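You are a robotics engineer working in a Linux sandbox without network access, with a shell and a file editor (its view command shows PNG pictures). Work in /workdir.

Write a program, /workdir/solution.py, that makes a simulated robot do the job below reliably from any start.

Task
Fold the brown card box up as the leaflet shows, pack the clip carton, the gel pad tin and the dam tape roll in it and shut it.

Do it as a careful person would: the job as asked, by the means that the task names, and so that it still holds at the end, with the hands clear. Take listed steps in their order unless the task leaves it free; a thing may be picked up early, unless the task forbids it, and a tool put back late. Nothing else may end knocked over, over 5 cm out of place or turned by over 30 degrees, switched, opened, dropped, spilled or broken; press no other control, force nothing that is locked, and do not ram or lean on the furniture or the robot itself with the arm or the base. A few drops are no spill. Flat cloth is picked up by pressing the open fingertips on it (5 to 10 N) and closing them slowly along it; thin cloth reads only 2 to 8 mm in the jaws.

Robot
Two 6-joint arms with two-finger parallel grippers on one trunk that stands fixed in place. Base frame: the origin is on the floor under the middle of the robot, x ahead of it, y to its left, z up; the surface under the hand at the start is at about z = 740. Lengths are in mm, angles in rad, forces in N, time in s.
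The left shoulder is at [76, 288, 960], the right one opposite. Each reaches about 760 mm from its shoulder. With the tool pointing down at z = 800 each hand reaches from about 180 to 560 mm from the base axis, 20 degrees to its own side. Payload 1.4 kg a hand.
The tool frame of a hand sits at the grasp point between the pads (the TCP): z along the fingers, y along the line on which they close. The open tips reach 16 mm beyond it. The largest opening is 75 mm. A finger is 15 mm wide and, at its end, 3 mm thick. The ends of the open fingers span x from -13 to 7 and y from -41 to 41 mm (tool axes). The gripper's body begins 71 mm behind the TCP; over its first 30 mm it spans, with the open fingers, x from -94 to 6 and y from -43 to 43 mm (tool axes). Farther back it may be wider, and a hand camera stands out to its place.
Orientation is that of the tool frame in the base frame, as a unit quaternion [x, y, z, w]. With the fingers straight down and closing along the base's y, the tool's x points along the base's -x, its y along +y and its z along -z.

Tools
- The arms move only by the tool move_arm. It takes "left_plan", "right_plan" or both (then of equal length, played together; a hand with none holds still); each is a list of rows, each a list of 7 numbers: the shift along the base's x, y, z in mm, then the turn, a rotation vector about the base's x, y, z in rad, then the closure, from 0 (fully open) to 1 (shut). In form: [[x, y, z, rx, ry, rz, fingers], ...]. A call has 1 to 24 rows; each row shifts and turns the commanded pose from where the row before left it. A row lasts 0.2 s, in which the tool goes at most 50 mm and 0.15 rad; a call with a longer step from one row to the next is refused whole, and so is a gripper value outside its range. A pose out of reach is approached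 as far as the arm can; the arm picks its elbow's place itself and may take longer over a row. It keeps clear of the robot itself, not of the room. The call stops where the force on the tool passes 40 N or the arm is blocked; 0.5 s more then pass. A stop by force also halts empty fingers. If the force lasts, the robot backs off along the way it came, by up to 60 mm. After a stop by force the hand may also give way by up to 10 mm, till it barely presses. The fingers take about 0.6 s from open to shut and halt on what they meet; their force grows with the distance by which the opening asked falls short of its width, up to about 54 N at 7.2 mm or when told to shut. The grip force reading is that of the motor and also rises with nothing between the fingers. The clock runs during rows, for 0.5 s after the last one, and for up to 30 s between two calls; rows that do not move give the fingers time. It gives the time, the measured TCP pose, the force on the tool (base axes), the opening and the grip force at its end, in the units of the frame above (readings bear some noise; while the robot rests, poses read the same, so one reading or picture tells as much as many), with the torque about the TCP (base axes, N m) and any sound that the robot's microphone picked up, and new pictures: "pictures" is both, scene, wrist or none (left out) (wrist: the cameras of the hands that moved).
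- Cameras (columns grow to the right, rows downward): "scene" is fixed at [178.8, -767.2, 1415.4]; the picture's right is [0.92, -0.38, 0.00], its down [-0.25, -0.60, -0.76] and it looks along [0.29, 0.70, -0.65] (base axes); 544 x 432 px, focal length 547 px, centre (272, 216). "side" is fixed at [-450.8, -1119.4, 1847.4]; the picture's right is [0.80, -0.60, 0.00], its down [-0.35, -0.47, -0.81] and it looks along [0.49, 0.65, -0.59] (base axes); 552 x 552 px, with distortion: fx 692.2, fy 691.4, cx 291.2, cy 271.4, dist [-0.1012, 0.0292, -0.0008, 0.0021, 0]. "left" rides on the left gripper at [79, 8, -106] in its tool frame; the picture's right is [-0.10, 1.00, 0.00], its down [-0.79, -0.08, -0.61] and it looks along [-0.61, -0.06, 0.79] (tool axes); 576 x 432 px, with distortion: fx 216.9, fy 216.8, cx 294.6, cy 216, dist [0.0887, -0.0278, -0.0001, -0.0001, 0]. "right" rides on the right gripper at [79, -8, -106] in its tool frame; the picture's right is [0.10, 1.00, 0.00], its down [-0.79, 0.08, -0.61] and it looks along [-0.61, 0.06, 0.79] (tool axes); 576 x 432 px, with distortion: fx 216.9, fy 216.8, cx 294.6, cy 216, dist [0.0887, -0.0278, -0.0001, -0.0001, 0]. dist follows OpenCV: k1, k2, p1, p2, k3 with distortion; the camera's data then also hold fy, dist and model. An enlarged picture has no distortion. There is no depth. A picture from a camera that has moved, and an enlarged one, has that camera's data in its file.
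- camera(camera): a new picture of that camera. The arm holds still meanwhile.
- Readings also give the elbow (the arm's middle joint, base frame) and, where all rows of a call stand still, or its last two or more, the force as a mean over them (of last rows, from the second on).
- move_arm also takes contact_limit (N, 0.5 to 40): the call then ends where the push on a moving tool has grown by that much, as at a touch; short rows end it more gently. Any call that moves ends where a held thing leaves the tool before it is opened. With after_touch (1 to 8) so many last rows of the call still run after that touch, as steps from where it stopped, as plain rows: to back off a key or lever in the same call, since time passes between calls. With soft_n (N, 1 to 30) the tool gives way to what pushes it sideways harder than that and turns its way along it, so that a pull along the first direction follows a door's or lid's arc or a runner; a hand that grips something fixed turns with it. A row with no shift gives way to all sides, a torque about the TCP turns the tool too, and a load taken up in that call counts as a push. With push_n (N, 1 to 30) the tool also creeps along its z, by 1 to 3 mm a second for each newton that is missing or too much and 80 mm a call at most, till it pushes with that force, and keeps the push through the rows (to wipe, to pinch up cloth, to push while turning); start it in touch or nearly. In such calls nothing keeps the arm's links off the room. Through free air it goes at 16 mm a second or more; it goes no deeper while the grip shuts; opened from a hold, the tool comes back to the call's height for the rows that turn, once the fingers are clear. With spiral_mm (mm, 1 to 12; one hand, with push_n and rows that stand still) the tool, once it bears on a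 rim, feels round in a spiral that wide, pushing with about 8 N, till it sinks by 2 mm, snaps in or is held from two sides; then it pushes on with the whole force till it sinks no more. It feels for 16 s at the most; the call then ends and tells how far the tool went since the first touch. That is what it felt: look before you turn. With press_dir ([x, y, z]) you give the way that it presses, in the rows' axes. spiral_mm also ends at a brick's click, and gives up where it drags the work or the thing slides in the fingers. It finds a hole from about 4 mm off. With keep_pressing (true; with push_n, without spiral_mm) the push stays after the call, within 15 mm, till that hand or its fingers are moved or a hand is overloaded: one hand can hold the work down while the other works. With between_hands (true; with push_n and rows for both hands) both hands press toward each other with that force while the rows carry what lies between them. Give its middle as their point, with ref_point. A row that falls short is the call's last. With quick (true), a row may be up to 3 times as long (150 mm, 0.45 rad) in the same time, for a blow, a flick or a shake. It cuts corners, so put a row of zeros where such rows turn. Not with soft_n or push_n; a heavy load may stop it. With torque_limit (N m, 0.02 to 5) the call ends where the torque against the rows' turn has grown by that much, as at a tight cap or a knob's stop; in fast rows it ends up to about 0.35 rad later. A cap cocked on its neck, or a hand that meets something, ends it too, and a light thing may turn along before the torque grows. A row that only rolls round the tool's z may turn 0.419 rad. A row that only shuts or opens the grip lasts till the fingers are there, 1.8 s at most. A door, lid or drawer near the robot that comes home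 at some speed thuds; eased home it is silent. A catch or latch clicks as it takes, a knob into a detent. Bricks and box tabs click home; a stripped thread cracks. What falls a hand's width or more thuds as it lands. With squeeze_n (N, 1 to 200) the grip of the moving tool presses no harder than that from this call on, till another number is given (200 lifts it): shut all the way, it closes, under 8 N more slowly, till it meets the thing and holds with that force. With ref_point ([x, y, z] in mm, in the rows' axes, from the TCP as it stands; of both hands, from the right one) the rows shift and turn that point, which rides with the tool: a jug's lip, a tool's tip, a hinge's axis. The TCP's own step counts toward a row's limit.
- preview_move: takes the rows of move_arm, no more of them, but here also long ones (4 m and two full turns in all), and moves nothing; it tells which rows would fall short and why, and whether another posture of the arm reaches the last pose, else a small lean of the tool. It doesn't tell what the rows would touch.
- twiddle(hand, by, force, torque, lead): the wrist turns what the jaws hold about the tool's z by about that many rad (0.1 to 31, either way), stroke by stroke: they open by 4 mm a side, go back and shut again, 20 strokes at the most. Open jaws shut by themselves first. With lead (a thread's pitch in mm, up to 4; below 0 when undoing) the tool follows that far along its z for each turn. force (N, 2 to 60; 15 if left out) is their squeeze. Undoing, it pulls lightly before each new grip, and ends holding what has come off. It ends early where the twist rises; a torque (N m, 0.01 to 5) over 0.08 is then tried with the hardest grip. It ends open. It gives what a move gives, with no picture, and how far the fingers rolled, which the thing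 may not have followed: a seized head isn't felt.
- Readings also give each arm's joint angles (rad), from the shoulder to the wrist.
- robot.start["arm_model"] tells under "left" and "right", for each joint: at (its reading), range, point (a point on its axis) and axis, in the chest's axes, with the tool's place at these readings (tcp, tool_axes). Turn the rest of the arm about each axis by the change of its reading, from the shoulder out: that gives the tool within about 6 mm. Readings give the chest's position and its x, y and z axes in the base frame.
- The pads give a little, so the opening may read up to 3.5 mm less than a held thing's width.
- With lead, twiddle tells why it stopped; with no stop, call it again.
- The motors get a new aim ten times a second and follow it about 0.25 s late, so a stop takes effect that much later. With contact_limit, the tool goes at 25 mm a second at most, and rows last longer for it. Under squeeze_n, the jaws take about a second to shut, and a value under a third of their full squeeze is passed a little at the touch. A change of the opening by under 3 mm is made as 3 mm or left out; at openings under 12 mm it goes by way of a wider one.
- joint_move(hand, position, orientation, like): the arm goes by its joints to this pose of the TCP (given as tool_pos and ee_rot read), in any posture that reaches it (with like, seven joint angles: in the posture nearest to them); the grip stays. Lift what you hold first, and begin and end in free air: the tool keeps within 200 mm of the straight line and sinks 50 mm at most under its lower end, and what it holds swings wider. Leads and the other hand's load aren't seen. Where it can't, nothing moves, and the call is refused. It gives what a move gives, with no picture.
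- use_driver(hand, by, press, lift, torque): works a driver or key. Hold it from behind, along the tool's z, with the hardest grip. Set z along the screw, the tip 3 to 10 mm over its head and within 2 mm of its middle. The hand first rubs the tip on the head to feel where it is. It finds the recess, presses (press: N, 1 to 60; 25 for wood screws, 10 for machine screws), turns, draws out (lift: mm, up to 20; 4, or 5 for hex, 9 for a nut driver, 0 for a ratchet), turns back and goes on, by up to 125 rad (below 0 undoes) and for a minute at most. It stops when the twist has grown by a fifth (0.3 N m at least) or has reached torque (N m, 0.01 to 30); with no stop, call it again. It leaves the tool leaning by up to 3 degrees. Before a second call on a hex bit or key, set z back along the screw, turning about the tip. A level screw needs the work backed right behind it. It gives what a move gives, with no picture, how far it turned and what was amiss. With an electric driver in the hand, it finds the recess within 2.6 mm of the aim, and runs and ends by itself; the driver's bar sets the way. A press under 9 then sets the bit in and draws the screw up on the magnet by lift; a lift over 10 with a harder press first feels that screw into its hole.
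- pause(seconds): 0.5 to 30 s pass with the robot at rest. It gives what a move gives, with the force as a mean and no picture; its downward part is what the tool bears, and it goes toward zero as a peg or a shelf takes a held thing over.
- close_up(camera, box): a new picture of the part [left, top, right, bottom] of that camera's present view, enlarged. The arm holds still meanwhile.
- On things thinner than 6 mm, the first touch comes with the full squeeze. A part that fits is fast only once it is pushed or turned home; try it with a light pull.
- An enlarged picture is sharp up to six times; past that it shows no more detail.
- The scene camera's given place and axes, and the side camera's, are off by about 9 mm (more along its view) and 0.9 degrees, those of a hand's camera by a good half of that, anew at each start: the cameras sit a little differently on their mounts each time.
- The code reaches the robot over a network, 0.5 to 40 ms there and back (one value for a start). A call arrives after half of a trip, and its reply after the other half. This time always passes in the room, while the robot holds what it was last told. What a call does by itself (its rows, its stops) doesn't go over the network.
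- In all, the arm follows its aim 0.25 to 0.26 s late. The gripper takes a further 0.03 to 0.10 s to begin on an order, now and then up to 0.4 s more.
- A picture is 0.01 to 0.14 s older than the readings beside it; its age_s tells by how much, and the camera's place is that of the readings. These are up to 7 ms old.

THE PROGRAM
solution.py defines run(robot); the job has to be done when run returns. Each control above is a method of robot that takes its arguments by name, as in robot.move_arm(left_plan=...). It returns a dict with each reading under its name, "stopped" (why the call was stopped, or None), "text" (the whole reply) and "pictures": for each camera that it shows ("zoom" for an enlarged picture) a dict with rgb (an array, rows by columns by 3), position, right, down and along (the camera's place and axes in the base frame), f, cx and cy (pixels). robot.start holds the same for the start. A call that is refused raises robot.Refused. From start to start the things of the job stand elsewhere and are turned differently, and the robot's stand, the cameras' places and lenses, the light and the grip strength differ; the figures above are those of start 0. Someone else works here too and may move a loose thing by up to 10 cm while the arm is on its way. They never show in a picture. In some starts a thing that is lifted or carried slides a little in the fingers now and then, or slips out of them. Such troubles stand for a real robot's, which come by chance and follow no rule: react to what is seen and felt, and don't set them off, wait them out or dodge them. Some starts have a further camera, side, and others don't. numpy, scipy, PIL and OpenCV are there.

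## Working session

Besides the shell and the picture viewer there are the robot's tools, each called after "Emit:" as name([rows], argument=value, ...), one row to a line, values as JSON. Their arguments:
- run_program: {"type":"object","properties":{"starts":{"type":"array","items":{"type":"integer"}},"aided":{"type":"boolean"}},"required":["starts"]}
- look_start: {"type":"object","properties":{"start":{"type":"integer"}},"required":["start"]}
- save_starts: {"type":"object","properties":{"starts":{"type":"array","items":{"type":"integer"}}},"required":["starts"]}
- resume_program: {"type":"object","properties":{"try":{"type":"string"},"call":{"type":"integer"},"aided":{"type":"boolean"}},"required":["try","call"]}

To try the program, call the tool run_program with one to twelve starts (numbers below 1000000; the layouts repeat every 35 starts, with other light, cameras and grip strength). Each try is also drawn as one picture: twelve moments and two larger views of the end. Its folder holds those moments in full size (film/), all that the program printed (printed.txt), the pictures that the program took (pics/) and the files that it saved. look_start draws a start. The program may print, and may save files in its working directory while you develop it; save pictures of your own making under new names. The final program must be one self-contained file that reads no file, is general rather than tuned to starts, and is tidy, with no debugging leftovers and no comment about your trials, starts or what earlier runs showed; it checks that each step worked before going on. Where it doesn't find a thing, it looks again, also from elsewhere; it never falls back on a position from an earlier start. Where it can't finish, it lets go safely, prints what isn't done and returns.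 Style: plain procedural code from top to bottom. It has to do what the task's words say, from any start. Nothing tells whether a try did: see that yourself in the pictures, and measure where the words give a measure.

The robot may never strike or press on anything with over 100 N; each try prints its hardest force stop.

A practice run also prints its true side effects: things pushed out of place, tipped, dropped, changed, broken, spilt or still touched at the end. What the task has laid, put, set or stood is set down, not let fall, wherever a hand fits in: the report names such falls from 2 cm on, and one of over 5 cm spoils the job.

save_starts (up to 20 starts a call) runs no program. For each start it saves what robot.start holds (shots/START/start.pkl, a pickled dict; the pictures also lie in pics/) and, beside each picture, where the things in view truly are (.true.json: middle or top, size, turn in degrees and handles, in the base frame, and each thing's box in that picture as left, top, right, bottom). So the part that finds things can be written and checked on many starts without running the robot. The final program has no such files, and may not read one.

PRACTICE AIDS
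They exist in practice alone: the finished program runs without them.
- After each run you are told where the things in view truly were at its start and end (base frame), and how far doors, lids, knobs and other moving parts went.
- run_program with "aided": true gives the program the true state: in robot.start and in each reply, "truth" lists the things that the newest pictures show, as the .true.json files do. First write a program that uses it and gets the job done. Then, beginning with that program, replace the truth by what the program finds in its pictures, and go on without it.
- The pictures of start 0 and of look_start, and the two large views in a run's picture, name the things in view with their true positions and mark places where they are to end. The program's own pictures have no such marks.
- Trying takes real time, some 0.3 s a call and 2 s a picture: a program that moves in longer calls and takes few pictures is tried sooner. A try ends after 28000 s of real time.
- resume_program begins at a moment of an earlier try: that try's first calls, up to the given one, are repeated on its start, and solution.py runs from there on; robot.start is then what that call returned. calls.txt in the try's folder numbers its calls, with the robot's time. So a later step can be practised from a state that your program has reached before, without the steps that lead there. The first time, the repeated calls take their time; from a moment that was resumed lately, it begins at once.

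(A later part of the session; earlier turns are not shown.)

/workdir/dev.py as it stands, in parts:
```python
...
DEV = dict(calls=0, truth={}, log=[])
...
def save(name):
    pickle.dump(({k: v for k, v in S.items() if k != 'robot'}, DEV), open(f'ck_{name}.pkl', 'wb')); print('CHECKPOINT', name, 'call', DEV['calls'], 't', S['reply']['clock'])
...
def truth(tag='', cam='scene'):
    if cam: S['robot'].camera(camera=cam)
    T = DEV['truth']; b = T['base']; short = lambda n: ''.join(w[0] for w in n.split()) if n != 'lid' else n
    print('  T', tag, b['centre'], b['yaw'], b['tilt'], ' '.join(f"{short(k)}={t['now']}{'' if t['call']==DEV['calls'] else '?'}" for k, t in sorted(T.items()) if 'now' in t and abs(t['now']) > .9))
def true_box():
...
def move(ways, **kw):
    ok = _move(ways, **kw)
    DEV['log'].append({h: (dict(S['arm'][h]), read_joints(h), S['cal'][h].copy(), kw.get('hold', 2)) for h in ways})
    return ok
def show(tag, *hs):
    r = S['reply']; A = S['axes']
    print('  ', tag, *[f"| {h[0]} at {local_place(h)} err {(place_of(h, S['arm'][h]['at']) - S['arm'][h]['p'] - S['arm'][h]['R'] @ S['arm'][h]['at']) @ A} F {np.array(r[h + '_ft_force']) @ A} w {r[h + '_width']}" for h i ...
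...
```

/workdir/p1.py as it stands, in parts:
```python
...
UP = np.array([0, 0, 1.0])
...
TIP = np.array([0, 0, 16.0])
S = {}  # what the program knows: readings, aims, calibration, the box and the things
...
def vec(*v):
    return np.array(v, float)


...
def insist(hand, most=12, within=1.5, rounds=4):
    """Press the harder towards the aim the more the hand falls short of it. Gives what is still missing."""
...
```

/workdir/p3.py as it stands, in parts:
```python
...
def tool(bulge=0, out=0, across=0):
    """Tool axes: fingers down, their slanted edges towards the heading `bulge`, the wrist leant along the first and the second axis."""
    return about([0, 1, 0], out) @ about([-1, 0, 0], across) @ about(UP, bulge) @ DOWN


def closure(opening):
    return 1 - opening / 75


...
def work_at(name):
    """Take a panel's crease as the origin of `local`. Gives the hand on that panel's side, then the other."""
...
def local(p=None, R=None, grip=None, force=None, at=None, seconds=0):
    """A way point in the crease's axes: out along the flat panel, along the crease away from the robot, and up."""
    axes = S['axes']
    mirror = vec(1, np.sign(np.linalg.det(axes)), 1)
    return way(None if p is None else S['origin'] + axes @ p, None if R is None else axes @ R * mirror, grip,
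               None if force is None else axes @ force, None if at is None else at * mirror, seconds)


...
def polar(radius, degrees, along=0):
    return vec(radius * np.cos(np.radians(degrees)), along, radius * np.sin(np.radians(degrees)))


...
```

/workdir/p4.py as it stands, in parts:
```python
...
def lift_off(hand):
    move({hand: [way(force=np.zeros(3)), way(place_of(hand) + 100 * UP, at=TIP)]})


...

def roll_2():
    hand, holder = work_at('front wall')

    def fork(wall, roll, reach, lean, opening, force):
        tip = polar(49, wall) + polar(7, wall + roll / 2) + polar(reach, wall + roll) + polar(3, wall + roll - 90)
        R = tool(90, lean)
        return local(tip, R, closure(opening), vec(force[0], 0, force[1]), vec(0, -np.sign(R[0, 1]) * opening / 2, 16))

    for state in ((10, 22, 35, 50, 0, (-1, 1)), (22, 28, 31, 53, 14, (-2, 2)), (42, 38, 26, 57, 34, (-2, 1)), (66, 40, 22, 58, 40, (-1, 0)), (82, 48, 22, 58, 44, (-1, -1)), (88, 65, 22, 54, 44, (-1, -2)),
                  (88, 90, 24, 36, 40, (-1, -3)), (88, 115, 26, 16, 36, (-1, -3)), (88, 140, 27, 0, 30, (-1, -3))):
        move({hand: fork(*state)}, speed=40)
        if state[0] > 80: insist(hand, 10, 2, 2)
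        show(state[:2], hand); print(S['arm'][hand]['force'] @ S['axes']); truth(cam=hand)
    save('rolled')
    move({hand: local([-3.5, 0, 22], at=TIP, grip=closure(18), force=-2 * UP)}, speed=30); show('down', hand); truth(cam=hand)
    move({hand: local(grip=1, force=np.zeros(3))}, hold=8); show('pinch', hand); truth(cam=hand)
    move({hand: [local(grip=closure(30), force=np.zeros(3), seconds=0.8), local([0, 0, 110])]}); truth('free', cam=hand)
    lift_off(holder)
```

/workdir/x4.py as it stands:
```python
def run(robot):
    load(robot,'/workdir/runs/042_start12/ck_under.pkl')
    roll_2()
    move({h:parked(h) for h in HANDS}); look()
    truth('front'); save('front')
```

Emit:
resume_program(try="042_start12", call=163, aided=true)

```text
start 12: the program ran to its end; ended at 440 s after 38 calls; force stops 0; side effects: none; picture: runs/043_start12/film.png
truly, at the start (base frame, mm): brown card box middle [316.0, -39.0, 741.0], turned -86.0 degrees; clip carton middle [433.0, -305.0, 750.0], turned 31.0 degrees; brown card box inside top [318.0, -39.0, 743.0], turned -86.0 degrees; gel pad tin middle [323.0, -341.0, 749.0], turned -97.0 degrees; dam tape roll middle [405.0, 160.0, 749.0], turned -166.0 degrees; brown card box left side middle [308.0, 72.0, 741.0], turned to 0.0 degrees (shut 90.0, open 0.0); brown card box left front ear middle [214.0, 65.0, 741.0], turned to -0.0 degrees (shut 90.0, open 0.0); brown card box front wall middle [223.0, -46.0, 741.0], turned to -0.0 degrees (shut 90.0, open 0.0); brown card box wall top middle [195.0, -48.0, 741.0], turned to -0.0 degrees (shut 90.0, open 0.0); brown card box inner wall middle [168.0, -50.0, 741.0], turned to -0.0 degrees (shut 90.0, open 0.0); brown card box left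 back ear middle [401.0, 78.0, 741.0], turned to 0.0 degrees (shut 90.0, open 0.0); brown card box back wall middle [410.0, -33.0, 741.0], turned to -0.0 degrees (shut 90.0, open 0.0); brown card box right side middle [324.0, -150.0, 741.0], turned to 0.0 degrees (shut 90.0, open 0.0); brown card box right front ear middle [229.0, -157.0, 741.0], turned to -0.0 degrees (shut 90.0, open 0.0); brown card box left lid wing middle [494.0, 74.0, 741.0], turned to 0.0 degrees (shut 90.0, open 0.0); brown card box right back ear middle [417.0, -143.0, 741.0], turned to 0.0 degrees (shut 90.0, open 0.0)
truly, at the end (base frame, mm): brown card box middle [362.0, 5.0, 741.0], turned 0.0 degrees; clip carton middle [433.0, -305.0, 750.0], turned 31.0 degrees; brown card box inside top [362.0, 6.0, 743.0], turned 0.0 degrees; gel pad tin middle [323.0, -341.0, 749.0], turned -97.0 degrees; dam tape roll middle [234.0, 256.0, 749.0], turned 84.0 degrees; brown card box lid flap middle [363.0, 271.0, 742.0], turned to 0.0 degrees (shut 90.0, open 0.0); brown card box left lid wing middle [263.0, 190.0, 742.0], turned to 0.3 degrees (shut 90.0, open 0.0); brown card box lid middle [363.0, 187.0, 742.0], turned to -0.1 degrees (shut 90.0, open 0.0); brown card box right lid wing middle [463.0, 190.0, 742.0], turned to 0.3 degrees (shut 90.0, open 0.0); brown card box inner wall middle [362.0, -88.0, 812.0], turned to 17.6 degrees (shut 90.0, open 0.0); brown card box wall top middle [362.0, -93.0, 785.0], turned to 28.4 degrees (shut 90.0, open 0.0); brown card box left back ear middle [300.0, 75.0, 769.0], turned to 81.6 degrees (shut 90.0, open 0.0); brown card box back wall middle [363.0, 98.0, 742.0], turned to 0.1 degrees (shut 90.0, open 0.0); brown card box left front ear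 middle [301.0, -64.0, 770.0], turned to 83.3 degrees (shut 90.0, open 0.0); brown card box front wall middle [362.0, -79.0, 762.0], turned to 55.1 degrees (shut 90.0, open 0.0); brown card box right back ear middle [426.0, 76.0, 769.0], turned to 78.6 degrees (shut 90.0, open 0.0)
truly, parts that move: brown card box left side turns from 90 (shut) to 0 (open) degrees: 0 at the start, 0 to 82.1 on the way, 82.1 at the end; brown card box left front ear turns from 90 (shut) to 0 (open) degrees: -0 at the start, -0 to 123.1 on the way, 83.3 at the end; brown card box front wall turns from 90 (shut) to 0 (open) degrees: -0 at the start, -0.4 to 96.2 on the way, 55.1 at the end; brown card box wall top turns from 90 (shut) to 0 (open) degrees: -0 at the start, -1 to 48.4 on the way, 28.4 at the end; brown card box inner wall turns from 90 (shut) to 0 (open) degrees: -0 at the start, -0 to 37.4 on the way, 17.6 at the end; brown card box left back ear turns from 90 (shut) to 0 (open) degrees: 0 at the start, 0 to 82.8 on the way, 81.6 at the end; brown card box back wall turns from 90 (shut) to 0 (open) degrees: -0 at the start, -1.3 to 0.2 on the way, 0.1 at the end; brown card box right side turns from 90 (shut) to 0 (open) degrees: 0 at the start, 0 to 88.3 on the way, 82.1 at the end
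, 5.0, 741.0] 0.0 0 fw=7.3 iw=24.9 lbe=81.7 lfe=83.1 ls=81.9 rbe=78.6 rfe=83.2 rs=82.6 wt=5.3
   (22, 28) | r at [74.5 -2.7 45. ] err [ 1.2 -2.7  0.7] F [ 4.7  4.8 -3.2] w 14.3 gap 166
[-2. -0.  2.]
  T  [362.0, 5.0, 741.0] 0.0 0 fw=17.2 iw=30.5 lbe=81.7 lfe=83.1 ls=81.8 rbe=78.6 rfe=83.2 rs=82.6 wt=9.1
   (42, 38) | r at [47.4 -1.8 66.3] err [ 0.1 -1.8  2.4] F [ 3.7  3.5 -2.5] w 33.8 gap 143
[-2. -0.  1.]
  T  [362.0, 5.0, 741.0] 0.0 0 fw=41.2 iw=30.6 lbe=81.7 lfe=83.1 ls=81.8 rbe=78.6 rfe=83.2 rs=82.6 wt=9.4
   (66, 40) | r at [17.1 -1.1 73.6] err [-0.1 -1.1 -0.1] F [ 3.9  5.2 -3.1] w 39.7 gap 115
[-1. -0.  0.]
  T  [362.0, 5.0, 741.0] 0.0 0 fw=67.2 iw=27.0 lbe=81.7 lfe=84.7 ls=81.2 rbe=78.6 rfe=84.9 rs=81.8 wt=7.4
   (82, 48) | r at [-7.5 -0.  72.6] err [-0.6 -0.  -1.5] F [ 2. -2. -1.] w 42.7 gap 91
[-1.1  2.6  0.3]
  T  [362.0, 5.0, 741.0] 0.0 0 fw=88.9 iw=23.4 lbe=81.6 lfe=89.4 ls=80.8 rbe=78.6 rfe=89.4 rs=81.3 wt=5.3
   (88, 65) | r at [-18.6   1.1  69. ] err [1.5 1.1 1.3] F [ 5.1 -1.2  0.7] w 42.7 gap 82
[-2.3 -0.6 -3. ]
  T  [362.0, 5.0, 741.0] 0.0 0 fw=93.0 iw=31.7 lbe=81.6 lfe=107.8 ls=80.2 rbe=78.6 rfe=109.1 rs=81.0 wt=11.9
   (88, 90) | r at [-26.1   1.1  61.2] err [0.8 1.1 3.2] F [3.4 0.3 4.4] w 39.7 gap 75
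[-1.9 -0.9 -5.5]
  T  [362.0, 5.0, 741.0] 0.0 0 fw=95.2 iw=36.1 lbe=81.6 lfe=118.0 ls=76.7 rbe=78.6 rfe=126.8 rs=79.1 wt=28.2
   (88, 115) | r at [-28.9   0.8  54.8] err [0.2 0.8 9.3] F [ 6.2 -3.  14.1] w 37.0 gap 69
[-1.4 -0.8 -9. ]
  T  [362.0, 5.0, 741.0] 0.0 0 fw=96.2 iw=36.4 lbe=81.6 lfe=121.1 ls=76.6 rbe=78.6 rfe=126.8 rs=77.1 wt=39.5
   (88, 140) | r at [-29.    1.4  54. ] err [-3.9  1.4 20.4] F [ 2.6 -1.3 18. ] w 29.7 gap 35
[ 0.9 -0.6 -9.9]
  T  [362.0, 5.0, 741.0] 0.0 0 fw=95.8 iw=36.3 lbe=81.6 lfe=122.5 ls=77.5 rbe=78.6 rfe=123.7 rs=77.1 wt=41.8
CHECKPOINT rolled call 191 t 426.8
   down | r at [-17.4   2.8  52.6] err [-13.9   2.8  30.6] F [-1.8  2.8 18.9] w 17.8 gap 38
  T  [362.0, 5.0, 741.0] 0.0 0 fw=95.6 iw=36.4 lbe=81.6 lfe=123.1 ls=78.1 rbe=78.6 rfe=123.9 rs=77.9 wt=43.0
   pinch | r at [-21.    3.7  52.3] err [-17.5   3.7  30.3] F [-1.7  1.  16.5] w 0.0 gap 36
  T  [362.0, 5.0, 741.0] 0.0 0 fw=94.7 iw=32.6 lbe=81.6 lfe=122.9 ls=79.3 rbe=78.6 rfe=123.2 rs=79.2 wt=48.4
  T free [362.0, 5.0, 741.0] 0.0 0 fw=55.1 iw=17.6 lbe=81.6 lfe=83.3 ls=82.1 rbe=78.6 rfe=83.3 rs=82.1 wt=28.4
  T front [362.0, 5.0, 741.0] 0.0 0 fw=55.1 iw=17.6 lbe=81.6 lfe=83.3 ls=82.1? rbe=78.6 rfe=83.3? rs=82.1? wt=28.4
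CHECKPOINT front call 201 t 439.8
```

```bash
cd /workdir; python - <<'E'
s=open('p4.py').read()
i=s.index('def roll_2(')
s=s[:i]+'''def roll_2():
    hand, holder = work_at('front wall')

    def fork(wall, roll, reach, most, force):
        tip = polar(49, wall) + polar(7, wall + roll * 0.4) + polar(reach, wall + roll) + polar(3, wall + roll - 90)
        across = polar(32, wall) + polar(1.5, wall - 90) - tip
        R = tool(90, min(np.interp(wall, [10, 40], [50, 58]), np.degrees(np.arctan2(-across[2], across[0])) % 270))
        opening = min(most, np.linalg.norm(across))
        return local(tip, R, closure(opening), vec(force[0], 0, force[1]), vec(0, -np.sign(R[0, 1]) * opening / 2, 16))

    for state in ((10, 25, 35, 0, (-1, 1)), (22, 34, 33, 14, (-1, 1)), (42, 42, 32, 34, (-1, 0)), (64, 50, 32, 50, (-1, -1)), (78, 70, 32, 52, (-1, -2)),
                  (80, 96, 32, 52, (-1, -3)), (81, 120, 32, 52, (-1, -4)), (83, 140, 30, 52, (-1, -4))):
        move({hand: fork(*state)}, speed=40)
        if state[0] > 70: insist(hand, 10, 2.5, 1)
        show(state[:2], hand); print(S['arm'][hand]['force'] @ S['axes']); truth(cam=hand)
    save('rolled')
    move({hand: local([-3.5, 0, 22], tool(90), at=TIP, grip=closure(18), force=-2 * UP)}, speed=30); show('down', hand); truth(cam=hand)
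    move({hand: local(grip=1, force=np.zeros(3))}, hold=8); show('pinch', hand); truth(cam=hand)
    move({hand: [local(grip=closure(30), force=np.zeros(3), seconds=0.8), local([0, 0, 110])]}); truth('free', cam=hand)
    lift_off(holder)
'''
open('p4.py','w').write(s)
d=open('dev.py').read()
d=d.replace("if 'now' in t and abs(t['now']) > .9))","if 'now' in t and abs(t['now']) > .9 and abs(t['now'] - seen.get(k, 0)) > (0 if tag else .7)))\n    seen.update({k: t['now'] for k, t in T.items() if 'now' in t and (tag or abs(t['now'] - seen.get(k, 0)) > .7)})").replace("T = DEV['truth']; b = T['base']; short","T = DEV['truth']; seen = {} if tag else DEV.setdefault('seen', {}); b = T['base']; short")
open('dev.py','w').write(d)
E
./mk.sh p1.py p2.py p3.py p4.py dev.py x4.py; python dry.py
```

```text
dry ok
```

Emit:
resume_program(try="042_start12", call=163, aided=true)

```text
start 12: the program ran to its end; ended at 432 s after 30 calls; force stops 0; side effects: none; picture: runs/044_start12/film.png
truly, at the start (base frame, mm): brown card box middle [316.0, -39.0, 741.0], turned -86.0 degrees; clip carton middle [433.0, -305.0, 750.0], turned 31.0 degrees; brown card box inside top [318.0, -39.0, 743.0], turned -86.0 degrees; gel pad tin middle [323.0, -341.0, 749.0], turned -97.0 degrees; dam tape roll middle [405.0, 160.0, 749.0], turned -166.0 degrees; brown card box left side middle [308.0, 72.0, 741.0], turned to 0.0 degrees (shut 90.0, open 0.0); brown card box left front ear middle [214.0, 65.0, 741.0], turned to -0.0 degrees (shut 90.0, open 0.0); brown card box front wall middle [223.0, -46.0, 741.0], turned to -0.0 degrees (shut 90.0, open 0.0); brown card box wall top middle [195.0, -48.0, 741.0], turned to -0.0 degrees (shut 90.0, open 0.0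); brown card box inner wall middle [168.0, -50.0, 741.0], turned to -0.0 degrees (shut 90.0, open 0.0); brown card box left back ear middle [401.0, 78.0, 741.0], turned to 0.0 degrees (shut 90.0, open 0.0); brown card box back wall middle [410.0, -33.0, 741.0], turned to -0.0 degrees (shut 90.0, open 0.0); brown card box right side middle [324.0, -150.0, 741.0], turned to 0.0 degrees (shut 90.0, open 0.0); brown card box right front ear middle [229.0, -157.0, 741.0], turned to -0.0 degrees (shut 90.0, open 0.0); brown card box left lid wing middle [494.0, 74.0, 741.0], turned to 0.0 degrees (shut 90.0, open 0.0); brown card box right back ear middle [417.0, -143.0, 741.0], turned to 0.0 degrees (shut 90.0, open 0.0)
truly, at the end (base frame, mm): brown card box middle [362.0, 5.0, 741.0], turned 0.0 degrees; clip carton middle [433.0, -305.0, 750.0], turned 31.0 degrees; brown card box inside top [362.0, 7.0, 743.0], turned 0.0 degrees; gel pad tin middle [323.0, -341.0, 749.0], turned -97.0 degrees; dam tape roll middle [234.0, 256.0, 749.0], turned 84.0 degrees; brown card box lid flap middle [363.0, 271.0, 742.0], turned to 0.0 degrees (shut 90.0, open 0.0); brown card box left lid wing middle [262.0, 190.0, 742.0], turned to 0.3 degrees (shut 90.0, open 0.0); brown card box lid middle [363.0, 187.0, 742.0], turned to -0.1 degrees (shut 90.0, open 0.0); brown card box right lid wing middle [463.0, 190.0, 742.0], turned to 0.3 degrees (shut 90.0, open 0.0); brown card box inner wall middle [362.0, -89.0, 811.0], turned to 20.9 degrees (shut 90.0, open 0.0); brown card box wall top middle [362.0, -94.0, 784.0], turned to 29.9 degrees (shut 90.0, open 0.0); brown card box left back ear middle [300.0, 75.0, 769.0], turned to 81.6 degrees (shut 90.0, open 0.0); brown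 card box back wall middle [363.0, 99.0, 742.0], turned to 0.1 degrees (shut 90.0, open 0.0); brown card box left front ear middle [301.0, -64.0, 769.0], turned to 83.3 degrees (shut 90.0, open 0.0); brown card box front wall middle [362.0, -79.0, 761.0], turned to 52.9 degrees (shut 90.0, open 0.0); brown card box right back ear middle [425.0, 76.0, 769.0], turned to 78.6 degrees (shut 90.0, open 0.0)
truly, parts that move: brown card box left side turns from 90 (shut) to 0 (open) degrees: 0 at the start, 0 to 83.3 on the way, 82.8 at the end; brown card box left front ear turns from 90 (shut) to 0 (open) degrees: -0 at the start, -0 to 113.9 on the way, 83.3 at the end; brown card box front wall turns from 90 (shut) to 0 (open) degrees: -0 at the start, -0 to 93.7 on the way, 52.9 at the end; brown card box wall top turns from 90 (shut) to 0 (open) degrees: -0 at the start, -0.1 to 56.1 on the way, 29.9 at the end; brown card box inner wall turns from 90 (shut) to 0 (open) degrees: -0 at the start, -0 to 40.9 on the way, 20.9 at the end; brown card box left back ear turns from 90 (shut) to 0 (open) degrees: 0 at the start, 0 to 81.7 on the way, 81.6 at the end; brown card box back wall turns from 90 (shut) to 0 (open) degrees: -0 at the start, -0 to 0.2 on the way, 0.1 at the end; brown card box right side turns from 90 (shut) to 0 (open) degrees: 0 at the start, 0 to 83.3 on the way, 82.6 at the end
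   (10, 25) | r at [86.3 -3.4 27.6] err [ 1.1 -3.4 -0.9] F [ 3.7  4.6 -3.9] w 0.0 gap 175
[-1. -0.  1.]
  T  [362.0, 5.0, 741.0] 0.0 0 fw=8.0 iw=24.8 lbe=81.7 lfe=83.1 ls=81.8 rbe=78.6 rfe=83.2 rs=82.6 wt=5.4
   (22, 34) | r at [76.1 -3.4 43.1] err [ 4.  -3.4 -5. ] F [ 4.   3.4 -3.9] w 13.8 gap 168
[-1. -0.  1.]
  T  [362.0, 5.0, 741.0] 0.0 0 fw=15.3 iw=30.2 wt=8.6
   (42, 42) | r at [50.  -1.8 66.1] err [ 3.7 -1.8 -4.2] F [ 3.7  3.  -2.8] w 33.8 gap 146
[-1. -0.  0.]
  T  [362.0, 5.0, 741.0] 0.0 0 fw=37.1 iw=33.3 wt=10.7
   (64, 50) | r at [13.7 -2.6 77.6] err [ 1.8 -2.6 -3.8] F [ 3.7  5.2 -2.8] w 50.0 gap 114
[-1. -0. -1.]
  T  [362.0, 5.0, 741.0] 0.0 0 fw=68.6 iw=27.9 lfe=85.0 rfe=85.2 rs=81.7 wt=7.9
   (78, 70) | r at [-15.2  -3.2  73.2] err [ 2.1 -3.2 -1. ] F [ 3.9 -1.7  4.5] w 50.0 gap 86
[-1.6  1.  -1.8]
  T  [362.0, 5.0, 741.0] 0.0 0 fw=90.7 lfe=91.4 ls=80.8 rfe=91.5
   (80, 96) | r at [-25.   -2.1  63.5] err [ 1.6 -2.1  3.9] F [ 3.4 -1.7  3.3] w 44.3 gap 78
[-1.5  0.6 -4.3]
  T  [362.0, 5.0, 741.0] 0.0 0 fw=93.7 iw=37.2 lfe=113.9 rfe=115.6 rs=80.5 wt=23.6
   (81, 120) | r at [-29.   -2.2  53.5] err [-1.3 -2.2  8.4] F [ 4.5 -5.5 11. ] w 36.7 gap 71
[-0.6  0.7 -6.7]
  T  [362.0, 5.0, 741.0] 0.0 0 iw=38.5 lfe=111.7 rfe=113.3 wt=45.0
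   (83, 140) | r at [-28.7  -1.6  51.5] err [-5.4 -1.6 16.5] F [ 3.4 -3.4 18.3] w 28.1 gap 49
[ 0.8  0.5 -9.2]
  T  [362.0, 5.0, 741.0] 0.0 0 fw=92.9 iw=39.9 ls=82.2 rs=82.2 wt=48.1
CHECKPOINT rolled call 183 t 419.4
   down | r at [-13.1  -1.2  50.2] err [-9.6 -1.2 28.2] F [ 4.  -3.4 13.6] w 18.1 gap 39
  T  [362.0, 5.0, 741.0] 0.0 0 iw=40.9 ls=83.3 rs=83.3 wt=50.1
   pinch | r at [-9.7 -0.7 51.6] err [-6.2 -0.7 29.6] F [ 4.2 -4.1 13.4] w 0.0 gap 39
  T  [362.0, 5.0, 741.0] 0.0 0 fw=91.5 iw=28.7 lfe=101.6 rfe=101.6 wt=56.1
  T free [362.0, 5.0, 741.0] 0.0 0 fw=53.0 iw=20.9 lbe=81.6 lfe=83.3 ls=82.8 rbe=78.6 rfe=83.3 rs=82.6 wt=29.9
  T front [362.0, 5.0, 741.0] 0.0 0 fw=52.9 iw=20.9 lbe=81.6 lfe=83.3 ls=82.8? rbe=78.6 rfe=83.3? rs=82.6? wt=29.9
CHECKPOINT front call 193 t 432.1
```

```bash
cd /workdir && ls && wc -l p1.py p2.py p3.py p4.py dev.py x4.py dry.py && cat p1.py
```

```text
cal.pkl
dev.py
dry.py
dv.py
e4.py
lib0.py
lib_box.py
lib_ik.py
lib_mv.py
mk.sh
old
p1.py
p2.py
p3.py
p4.py
pics
runs
sheet.py
shots
solution.py
start0
t10.py
t11.py
t12.py
t13.py
t14.py
t15.py
t5.py
t6.py
t7.py
t8.py
t9.py
x1.py
x2.py
x3.py
x4.py
  274 p1.py
  334 p2.py
  119 p3.py
  149 p4.py
   65 dev.py
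    5 x4.py
   35 dry.py
  981 total
import cv2
import numpy as np
from scipy.ndimage import map_coordinates
from scipy.optimize import least_squares
from scipy.spatial.transform import Rotation

HANDS = ('left', 'right')
SIDE = {'left': 1, 'right': -1}
OTHER = {'left': 'right', 'right': 'left'}
TABLE = 740.0
UP = np.array([0, 0, 1.0])
DOWN = np.diag([-1.0, 1, -1])
TIP = np.array([0, 0, 16.0])
S = {}  # what the program knows: readings, aims, calibration, the box and the things


class Trouble(Exception):
    """A step can't be done or didn't work."""


# ---------------------------------------------------------------- geometry

def vec(*v):
    return np.array(v, float)


def unit(v):
    return np.asarray(v, float) / np.linalg.norm(v)


def rot(v):
    return cv2.Rodrigues(np.asarray(v, float))[0]


def about(axis, degrees):
    return rot(np.radians(degrees) * np.asarray(axis, float))


def rotvec(R):
    return Rotation.from_matrix(R).as_rotvec()


def wrap(degrees):
    return (degrees + 180) % 360 - 180


def heading(v):
    return np.degrees(np.arctan2(v[1], v[0]))


def frame(z, y):
    """Tool axes with the fingers along z, closing along y as nearly as can be."""
    z = unit(z)
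    x = unit(np.cross(y, z))
    return np.column_stack([x, np.cross(z, x), z])


# ---------------------------------------------------------------- the arms' kinematics

FLANGE = np.array([[0, 0, 1.0], [0, 1, 0], [-1, 0, 0]])
LOW = vec(-2.6, -1.536, 0.035, -1.536, -1.536, -2.059)
HIGH = vec(2.6, 2.059, 3.054, 1.536, 1.536, 2.059)
WEIGHTS = vec(0, 14.4, 9.6, 4.5, 3.5, 7.4)  # N, of the link after each joint
FLEX = vec(0.6, 0.6, 1.1, 8, 14, 8) / 1000  # rad per N m that a joint gives way unseen by its reading


def forward(hand, q):
    """The TCP's place and axes for joint angles q, with a point and the axis of each joint."""
    R = rot([0, 0, q[0]])
    p = vec(60, 300 * SIDE[hand], 960)
    points, axes = [p], [UP]
    p = p + 20 * R[:, 0]
    for angle, link in ((q[1], [0, 0, 264]), (q[2] - np.pi / 2, [245, 0, 60]), (q[3], [74, 0, 0])):
        points.append(p)
        axes.append(R[:, 1])
        R = R @ rot([0, angle, 0])
        p = p + R @ link
    R = R @ rot([0, 0, q[4]])
    points += [p, p]
    axes += [R[:, 2], R[:, 0]]
    R = R @ rot([q[5], 0, 0]) @ FLANGE
    return p + 166.3 * R[:, 2] + 44 * R[:, 0], R, np.array(points), np.array(axes)


def inverse(hand, p, R):
    """Joint angles for a pose of the TCP, or None beyond the arm's length."""
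    wrist = p - 166.3 * R[:, 2] - 44 * R[:, 0] - [60, 300 * SIDE[hand], 960]
    swing = np.arctan2(wrist[1], wrist[0])
    M = rot([0, 0, -swing]) @ R @ FLANGE.T
    pitch = np.arctan2(-M[2, 0], M[0, 0])
    out = np.hypot(wrist[0], wrist[1]) - 20 - 74 * np.cos(pitch)
    up = wrist[2] + 74 * np.sin(pitch)
    span, upper, fore = np.hypot(out, up), 264, 252.24
    if not 30 < span < upper + fore - 0.5:
        return None
    a = np.arctan2(up, out) + np.arccos((upper ** 2 + span ** 2 - fore ** 2) / (2 * upper * span))
    b = np.arctan2(up - upper * np.sin(a), out - upper * np.cos(a)) - np.arctan2(60, 245)
    return vec(swing, np.pi / 2 - a, a - b, pitch + b, np.arcsin(np.clip(M[1, 0], -1, 1)), np.arctan2(-M[1, 2], M[1, 1]))


def torques(hand, q, force, at):
    """The joints' torques (N m) from the arm's weight, and those that press with a force at the tool's point `at`."""
    p, R, points, axes = forward(hand, q)
    middles = np.vstack([points[0], (points[1:4] + points[2:5]) / 2, points[4] + 20 * R[:, 2], p + R @ [-30, 0, -100]])
    moments = np.cumsum((WEIGHTS[:, None] * middles)[::-1], 0)[::-1] - np.cumsum(WEIGHTS[::-1])[::-1, None] * points
    return (axes[:, 1] * moments[:, 0] - axes[:, 0] * moments[:, 1]) / 1000, np.cross(axes, p + R @ at - points) @ force / 1000


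def mount(hand, cal):
    """The turn and the shift by which the arm's foot is off its given place."""
    foot, tilt = vec(60, 300 * SIDE[hand], 960), rot([cal[9], cal[10] - 0.013, 0])
    return tilt, foot + cal[6:9] - tilt @ foot


def joints_for(hand, p, R):
    """The joint readings at which the TCP truly has this pose."""
    tilt, shift = mount(hand, S['cal'][hand])
    q = inverse(hand, tilt.T @ (p - shift), tilt.T @ R)
    return None if q is None else q - S['cal'][hand][:6] - FLEX * torques(hand, q, np.zeros(3), TIP)[0]


def margin(hand, p, R):
    """How far (rad) a pose of the TCP keeps from the joints' ends and from the stretched arm."""
    q = joints_for(hand, p, R)
    return -1.0 if q is None else min((q - LOW).min(), (HIGH - q).min(), q[2] - 0.5)


def read_pose(hand, reply=None):
    reply = reply or S['reply']
    return np.array(reply[hand + '_tool_pos'], float), Rotation.from_quat(reply[hand + '_ee_rot']).as_matrix()


def read_joints(hand, reply=None):
    a, s = (reply or S['reply'])[hand + '_joint angles'], SIDE[hand]
    q = inverse(hand, *read_pose(hand, reply))
    return vec(-s * a[0], a[1], a[3], a[4], s * (a[5] - np.pi / 2), -s * a[6]) if q is None else q


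def true_pose(hand, q=None, cal=None, force=np.zeros(3), at=TIP):
    """Where the TCP truly is at the joint readings q."""
    cal = S['cal'][hand] if cal is None else cal
    q = (read_joints(hand) if q is None else q) + cal[:6]
    weight, press = torques(hand, q, force, at)
    (p, R), (tilt, shift) = forward(hand, q + FLEX * (weight - press / 2))[:2], mount(hand, cal)
    return tilt @ p + shift, tilt @ R


def place_of(hand, at=TIP):
    p, R = true_pose(hand, force=S['arm'][hand]['force'], at=S['arm'][hand]['at'])
    return p + R @ at


# ---------------------------------------------------------------- motion

STIFF = vec(80, 80, 80, 10, 10, 10)  # N m per rad
LAG = np.array([[-5, -17, -19, -15, -13, -10], [6, 19, 13, 13, 14, 12]]) / 1000  # rad by which each joint trails, either way


def way(p=None, R=None, grip=None, force=None, at=None, seconds=0):
    """A way point: the tool's point `at` goes to p and presses with `force`; what is left out stays."""
    return dict(p=p, R=R, grip=grip, force=force, at=at, seconds=seconds)


def adopt(hand):
    """Take the arm's present pose as its aim."""
    arm = S['arm'][hand]
    arm['sent'] = read_pose(hand)
    arm['p'], arm['R'] = true_pose(hand)
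    arm['force'], arm['sense'] = np.zeros(3), np.zeros(6)


def sample(ways, speed, turn):
    """Cut way points into states 0.2 s apart, as many for each hand."""
    now = {h: {k: S['arm'][h][k] for k in ('p', 'R', 'grip', 'force', 'at')} for h in ways}
    path = {h: [] for h in ways}
    for i in range(max(map(len, ways.values()))):
        legs, seconds = {}, 0.2
        for h in ways:
            w = ways[h][i] if i < len(ways[h]) else way()
            a = now[h]
            b = {k: a[k] if w[k] is None else np.asarray(w[k], float) for k in ('R', 'grip', 'force', 'at')}
            first = a['p'] + a['R'] @ b['at']
            last = first if w['p'] is None else np.asarray(w['p'], float)
            b['p'] = last - b['R'] @ b['at']
            twist = rotvec(b['R'] @ a['R'].T)
            seconds = max(seconds, w['seconds'], np.linalg.norm(last - first) / speed, np.linalg.norm(b['p'] - a['p']) / 200,
                          np.linalg.norm(twist) / turn, np.linalg.norm(b['force'] - a['force']) / 30)
            legs[h], now[h] = (a, b, first, last, twist), b
        count = int(np.ceil(seconds * 5 - 1e-6))
        for h, (a, b, first, last, twist) in legs.items():
            for u in np.arange(1, count + 1) / count:
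                R = rot(twist * u) @ a['R']
                path[h].append(dict(p=first + (last - first) * u - R @ b['at'], R=R, at=b['at'],
                                    grip=float(a['grip'] + (b['grip'] - a['grip']) * u),
                                    force=a['force'] + (b['force'] - a['force']) * u))
    return path


def aims(hand, path):
    """Poses to command so that the soft arm follows the path: friction and the wanted force are fed forward."""
    arm = S['arm'][hand]
    before, sense, lag, out = joints_for(hand, arm['p'], arm['R']), arm['sense'], arm['lag'], []
    for state in path:
        q = joints_for(hand, state['p'], state['R'])
        if q is None or (q < LOW).any() or (q > HIGH).any():
            raise Trouble(f'the {hand} hand does not reach {np.round(state["p"])}')
        step, before = q - (q if before is None else before), q
        sense, lag = np.clip(sense + step / 0.002, -1, 1), LAG + (lag - LAG) * np.exp(-np.abs(step) / 0.25)
        press = torques(hand, q, state['force'], state['at'])[1]
        aim = np.clip(q + lag[0] + (lag[1] - lag[0]) * (sense + 1) / 2 + press * (FLEX / 2 + 1 / STIFF), LOW, HIGH)
        out.append(dict(state, sense=sense, lag=lag, sent=forward(hand, aim)[:2]))
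    return out


def move(ways, speed=200, turn=0.65, hold=2, **options):
    """Run way points, given by hand. Tells whether all of it was run."""
    ways = {h: w if isinstance(w, list) else [w] for h, w in ways.items()}
    plan = {h: aims(h, path) for h, path in sample(ways, speed, turn).items()}
    sent = {h: S['arm'][h]['sent'] for h in plan}
    rows = []
    for i in range(len(next(iter(plan.values())))):
        step = {h: np.r_[plan[h][i]['sent'][0] - sent[h][0], rotvec(plan[h][i]['sent'][1] @ sent[h][1].T)] for h in plan}
        parts = int(max(max(np.linalg.norm(d[:3]) / 49, np.linalg.norm(d[3:]) / 0.148) for d in step.values())) + 1
        rows += [{h: [*map(float, step[h] / parts), plan[h][i]['grip']] for h in plan}] * parts
        sent = {h: plan[h][i]['sent'] for h in plan}
    rows += [{h: [0.0] * 6 + [plan[h][-1]['grip']] for h in plan}] * hold
    pictures = options.pop('pictures', None)
    for i in range(0, len(rows), 24):
        if pictures and i + 24 >= len(rows):
            options['pictures'] = pictures
        reply = S['reply'] = S['robot'].move_arm(**{h + '_plan': [r[h] for r in rows[i:i + 24]] for h in plan}, **options)
        if reply['stopped'] or 'short by' in reply['text']:
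            for h in plan:
                adopt(h)
                S['arm'][h]['grip'] = rows[i][h][6]
            return False
    for h in plan:
        S['arm'][h].update(plan[h][-1])
    return True


def settle(*hands, within=1.0):
    """Bring hands that touch nothing nearer to their aims, learning how far each joint trails here."""
    for _ in range(4):
        off = [h for h in hands if np.linalg.norm(place_of(h) - S['arm'][h]['p'] - S['arm'][h]['R'] @ TIP) > within]
        for h in hands:
            arm, q = S['arm'][h], read_joints(h)
            trail, miss = inverse(h, *arm['sent']) - q, joints_for(h, arm['p'], arm['R']) - q
            arm['lag'] = np.where([arm['sense'] < -0.9, arm['sense'] > 0.9], np.clip(trail, LAG - 0.015, LAG + 0.015), arm['lag'])
            if h in off:
                arm['sense'] = np.where(np.abs(miss) > vec(1, 1, 1, 2, 2, 8) / 1000, np.sign(miss), arm['sense'])
        if not off:
            break
        move({h: way() for h in off})


def insist(hand, most=12, within=1.5, rounds=4):
    """Press the harder towards the aim the more the hand falls short of it. Gives what is still missing."""
    arm = S['arm'][hand]
    for i in range(rounds + 1):
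        miss = arm['p'] + arm['R'] @ arm['at'] - place_of(hand, arm['at'])
        if np.linalg.norm(miss) < within or i == rounds:
            return miss
        force = arm['force'] + 0.3 * miss
        move({hand: way(force=force * min(1, most / np.linalg.norm(force)))})


def begin(robot):
    S.clear()
    S.update(robot=robot, reply=robot.start, cal={h: np.zeros(17) for h in HANDS}, views=[], spots=[], tips={h: [] for h in HANDS})
    S['arm'] = {h: dict(grip=0.0, at=TIP, lag=LAG) for h in HANDS}
    for h in HANDS:
        adopt(h)
```

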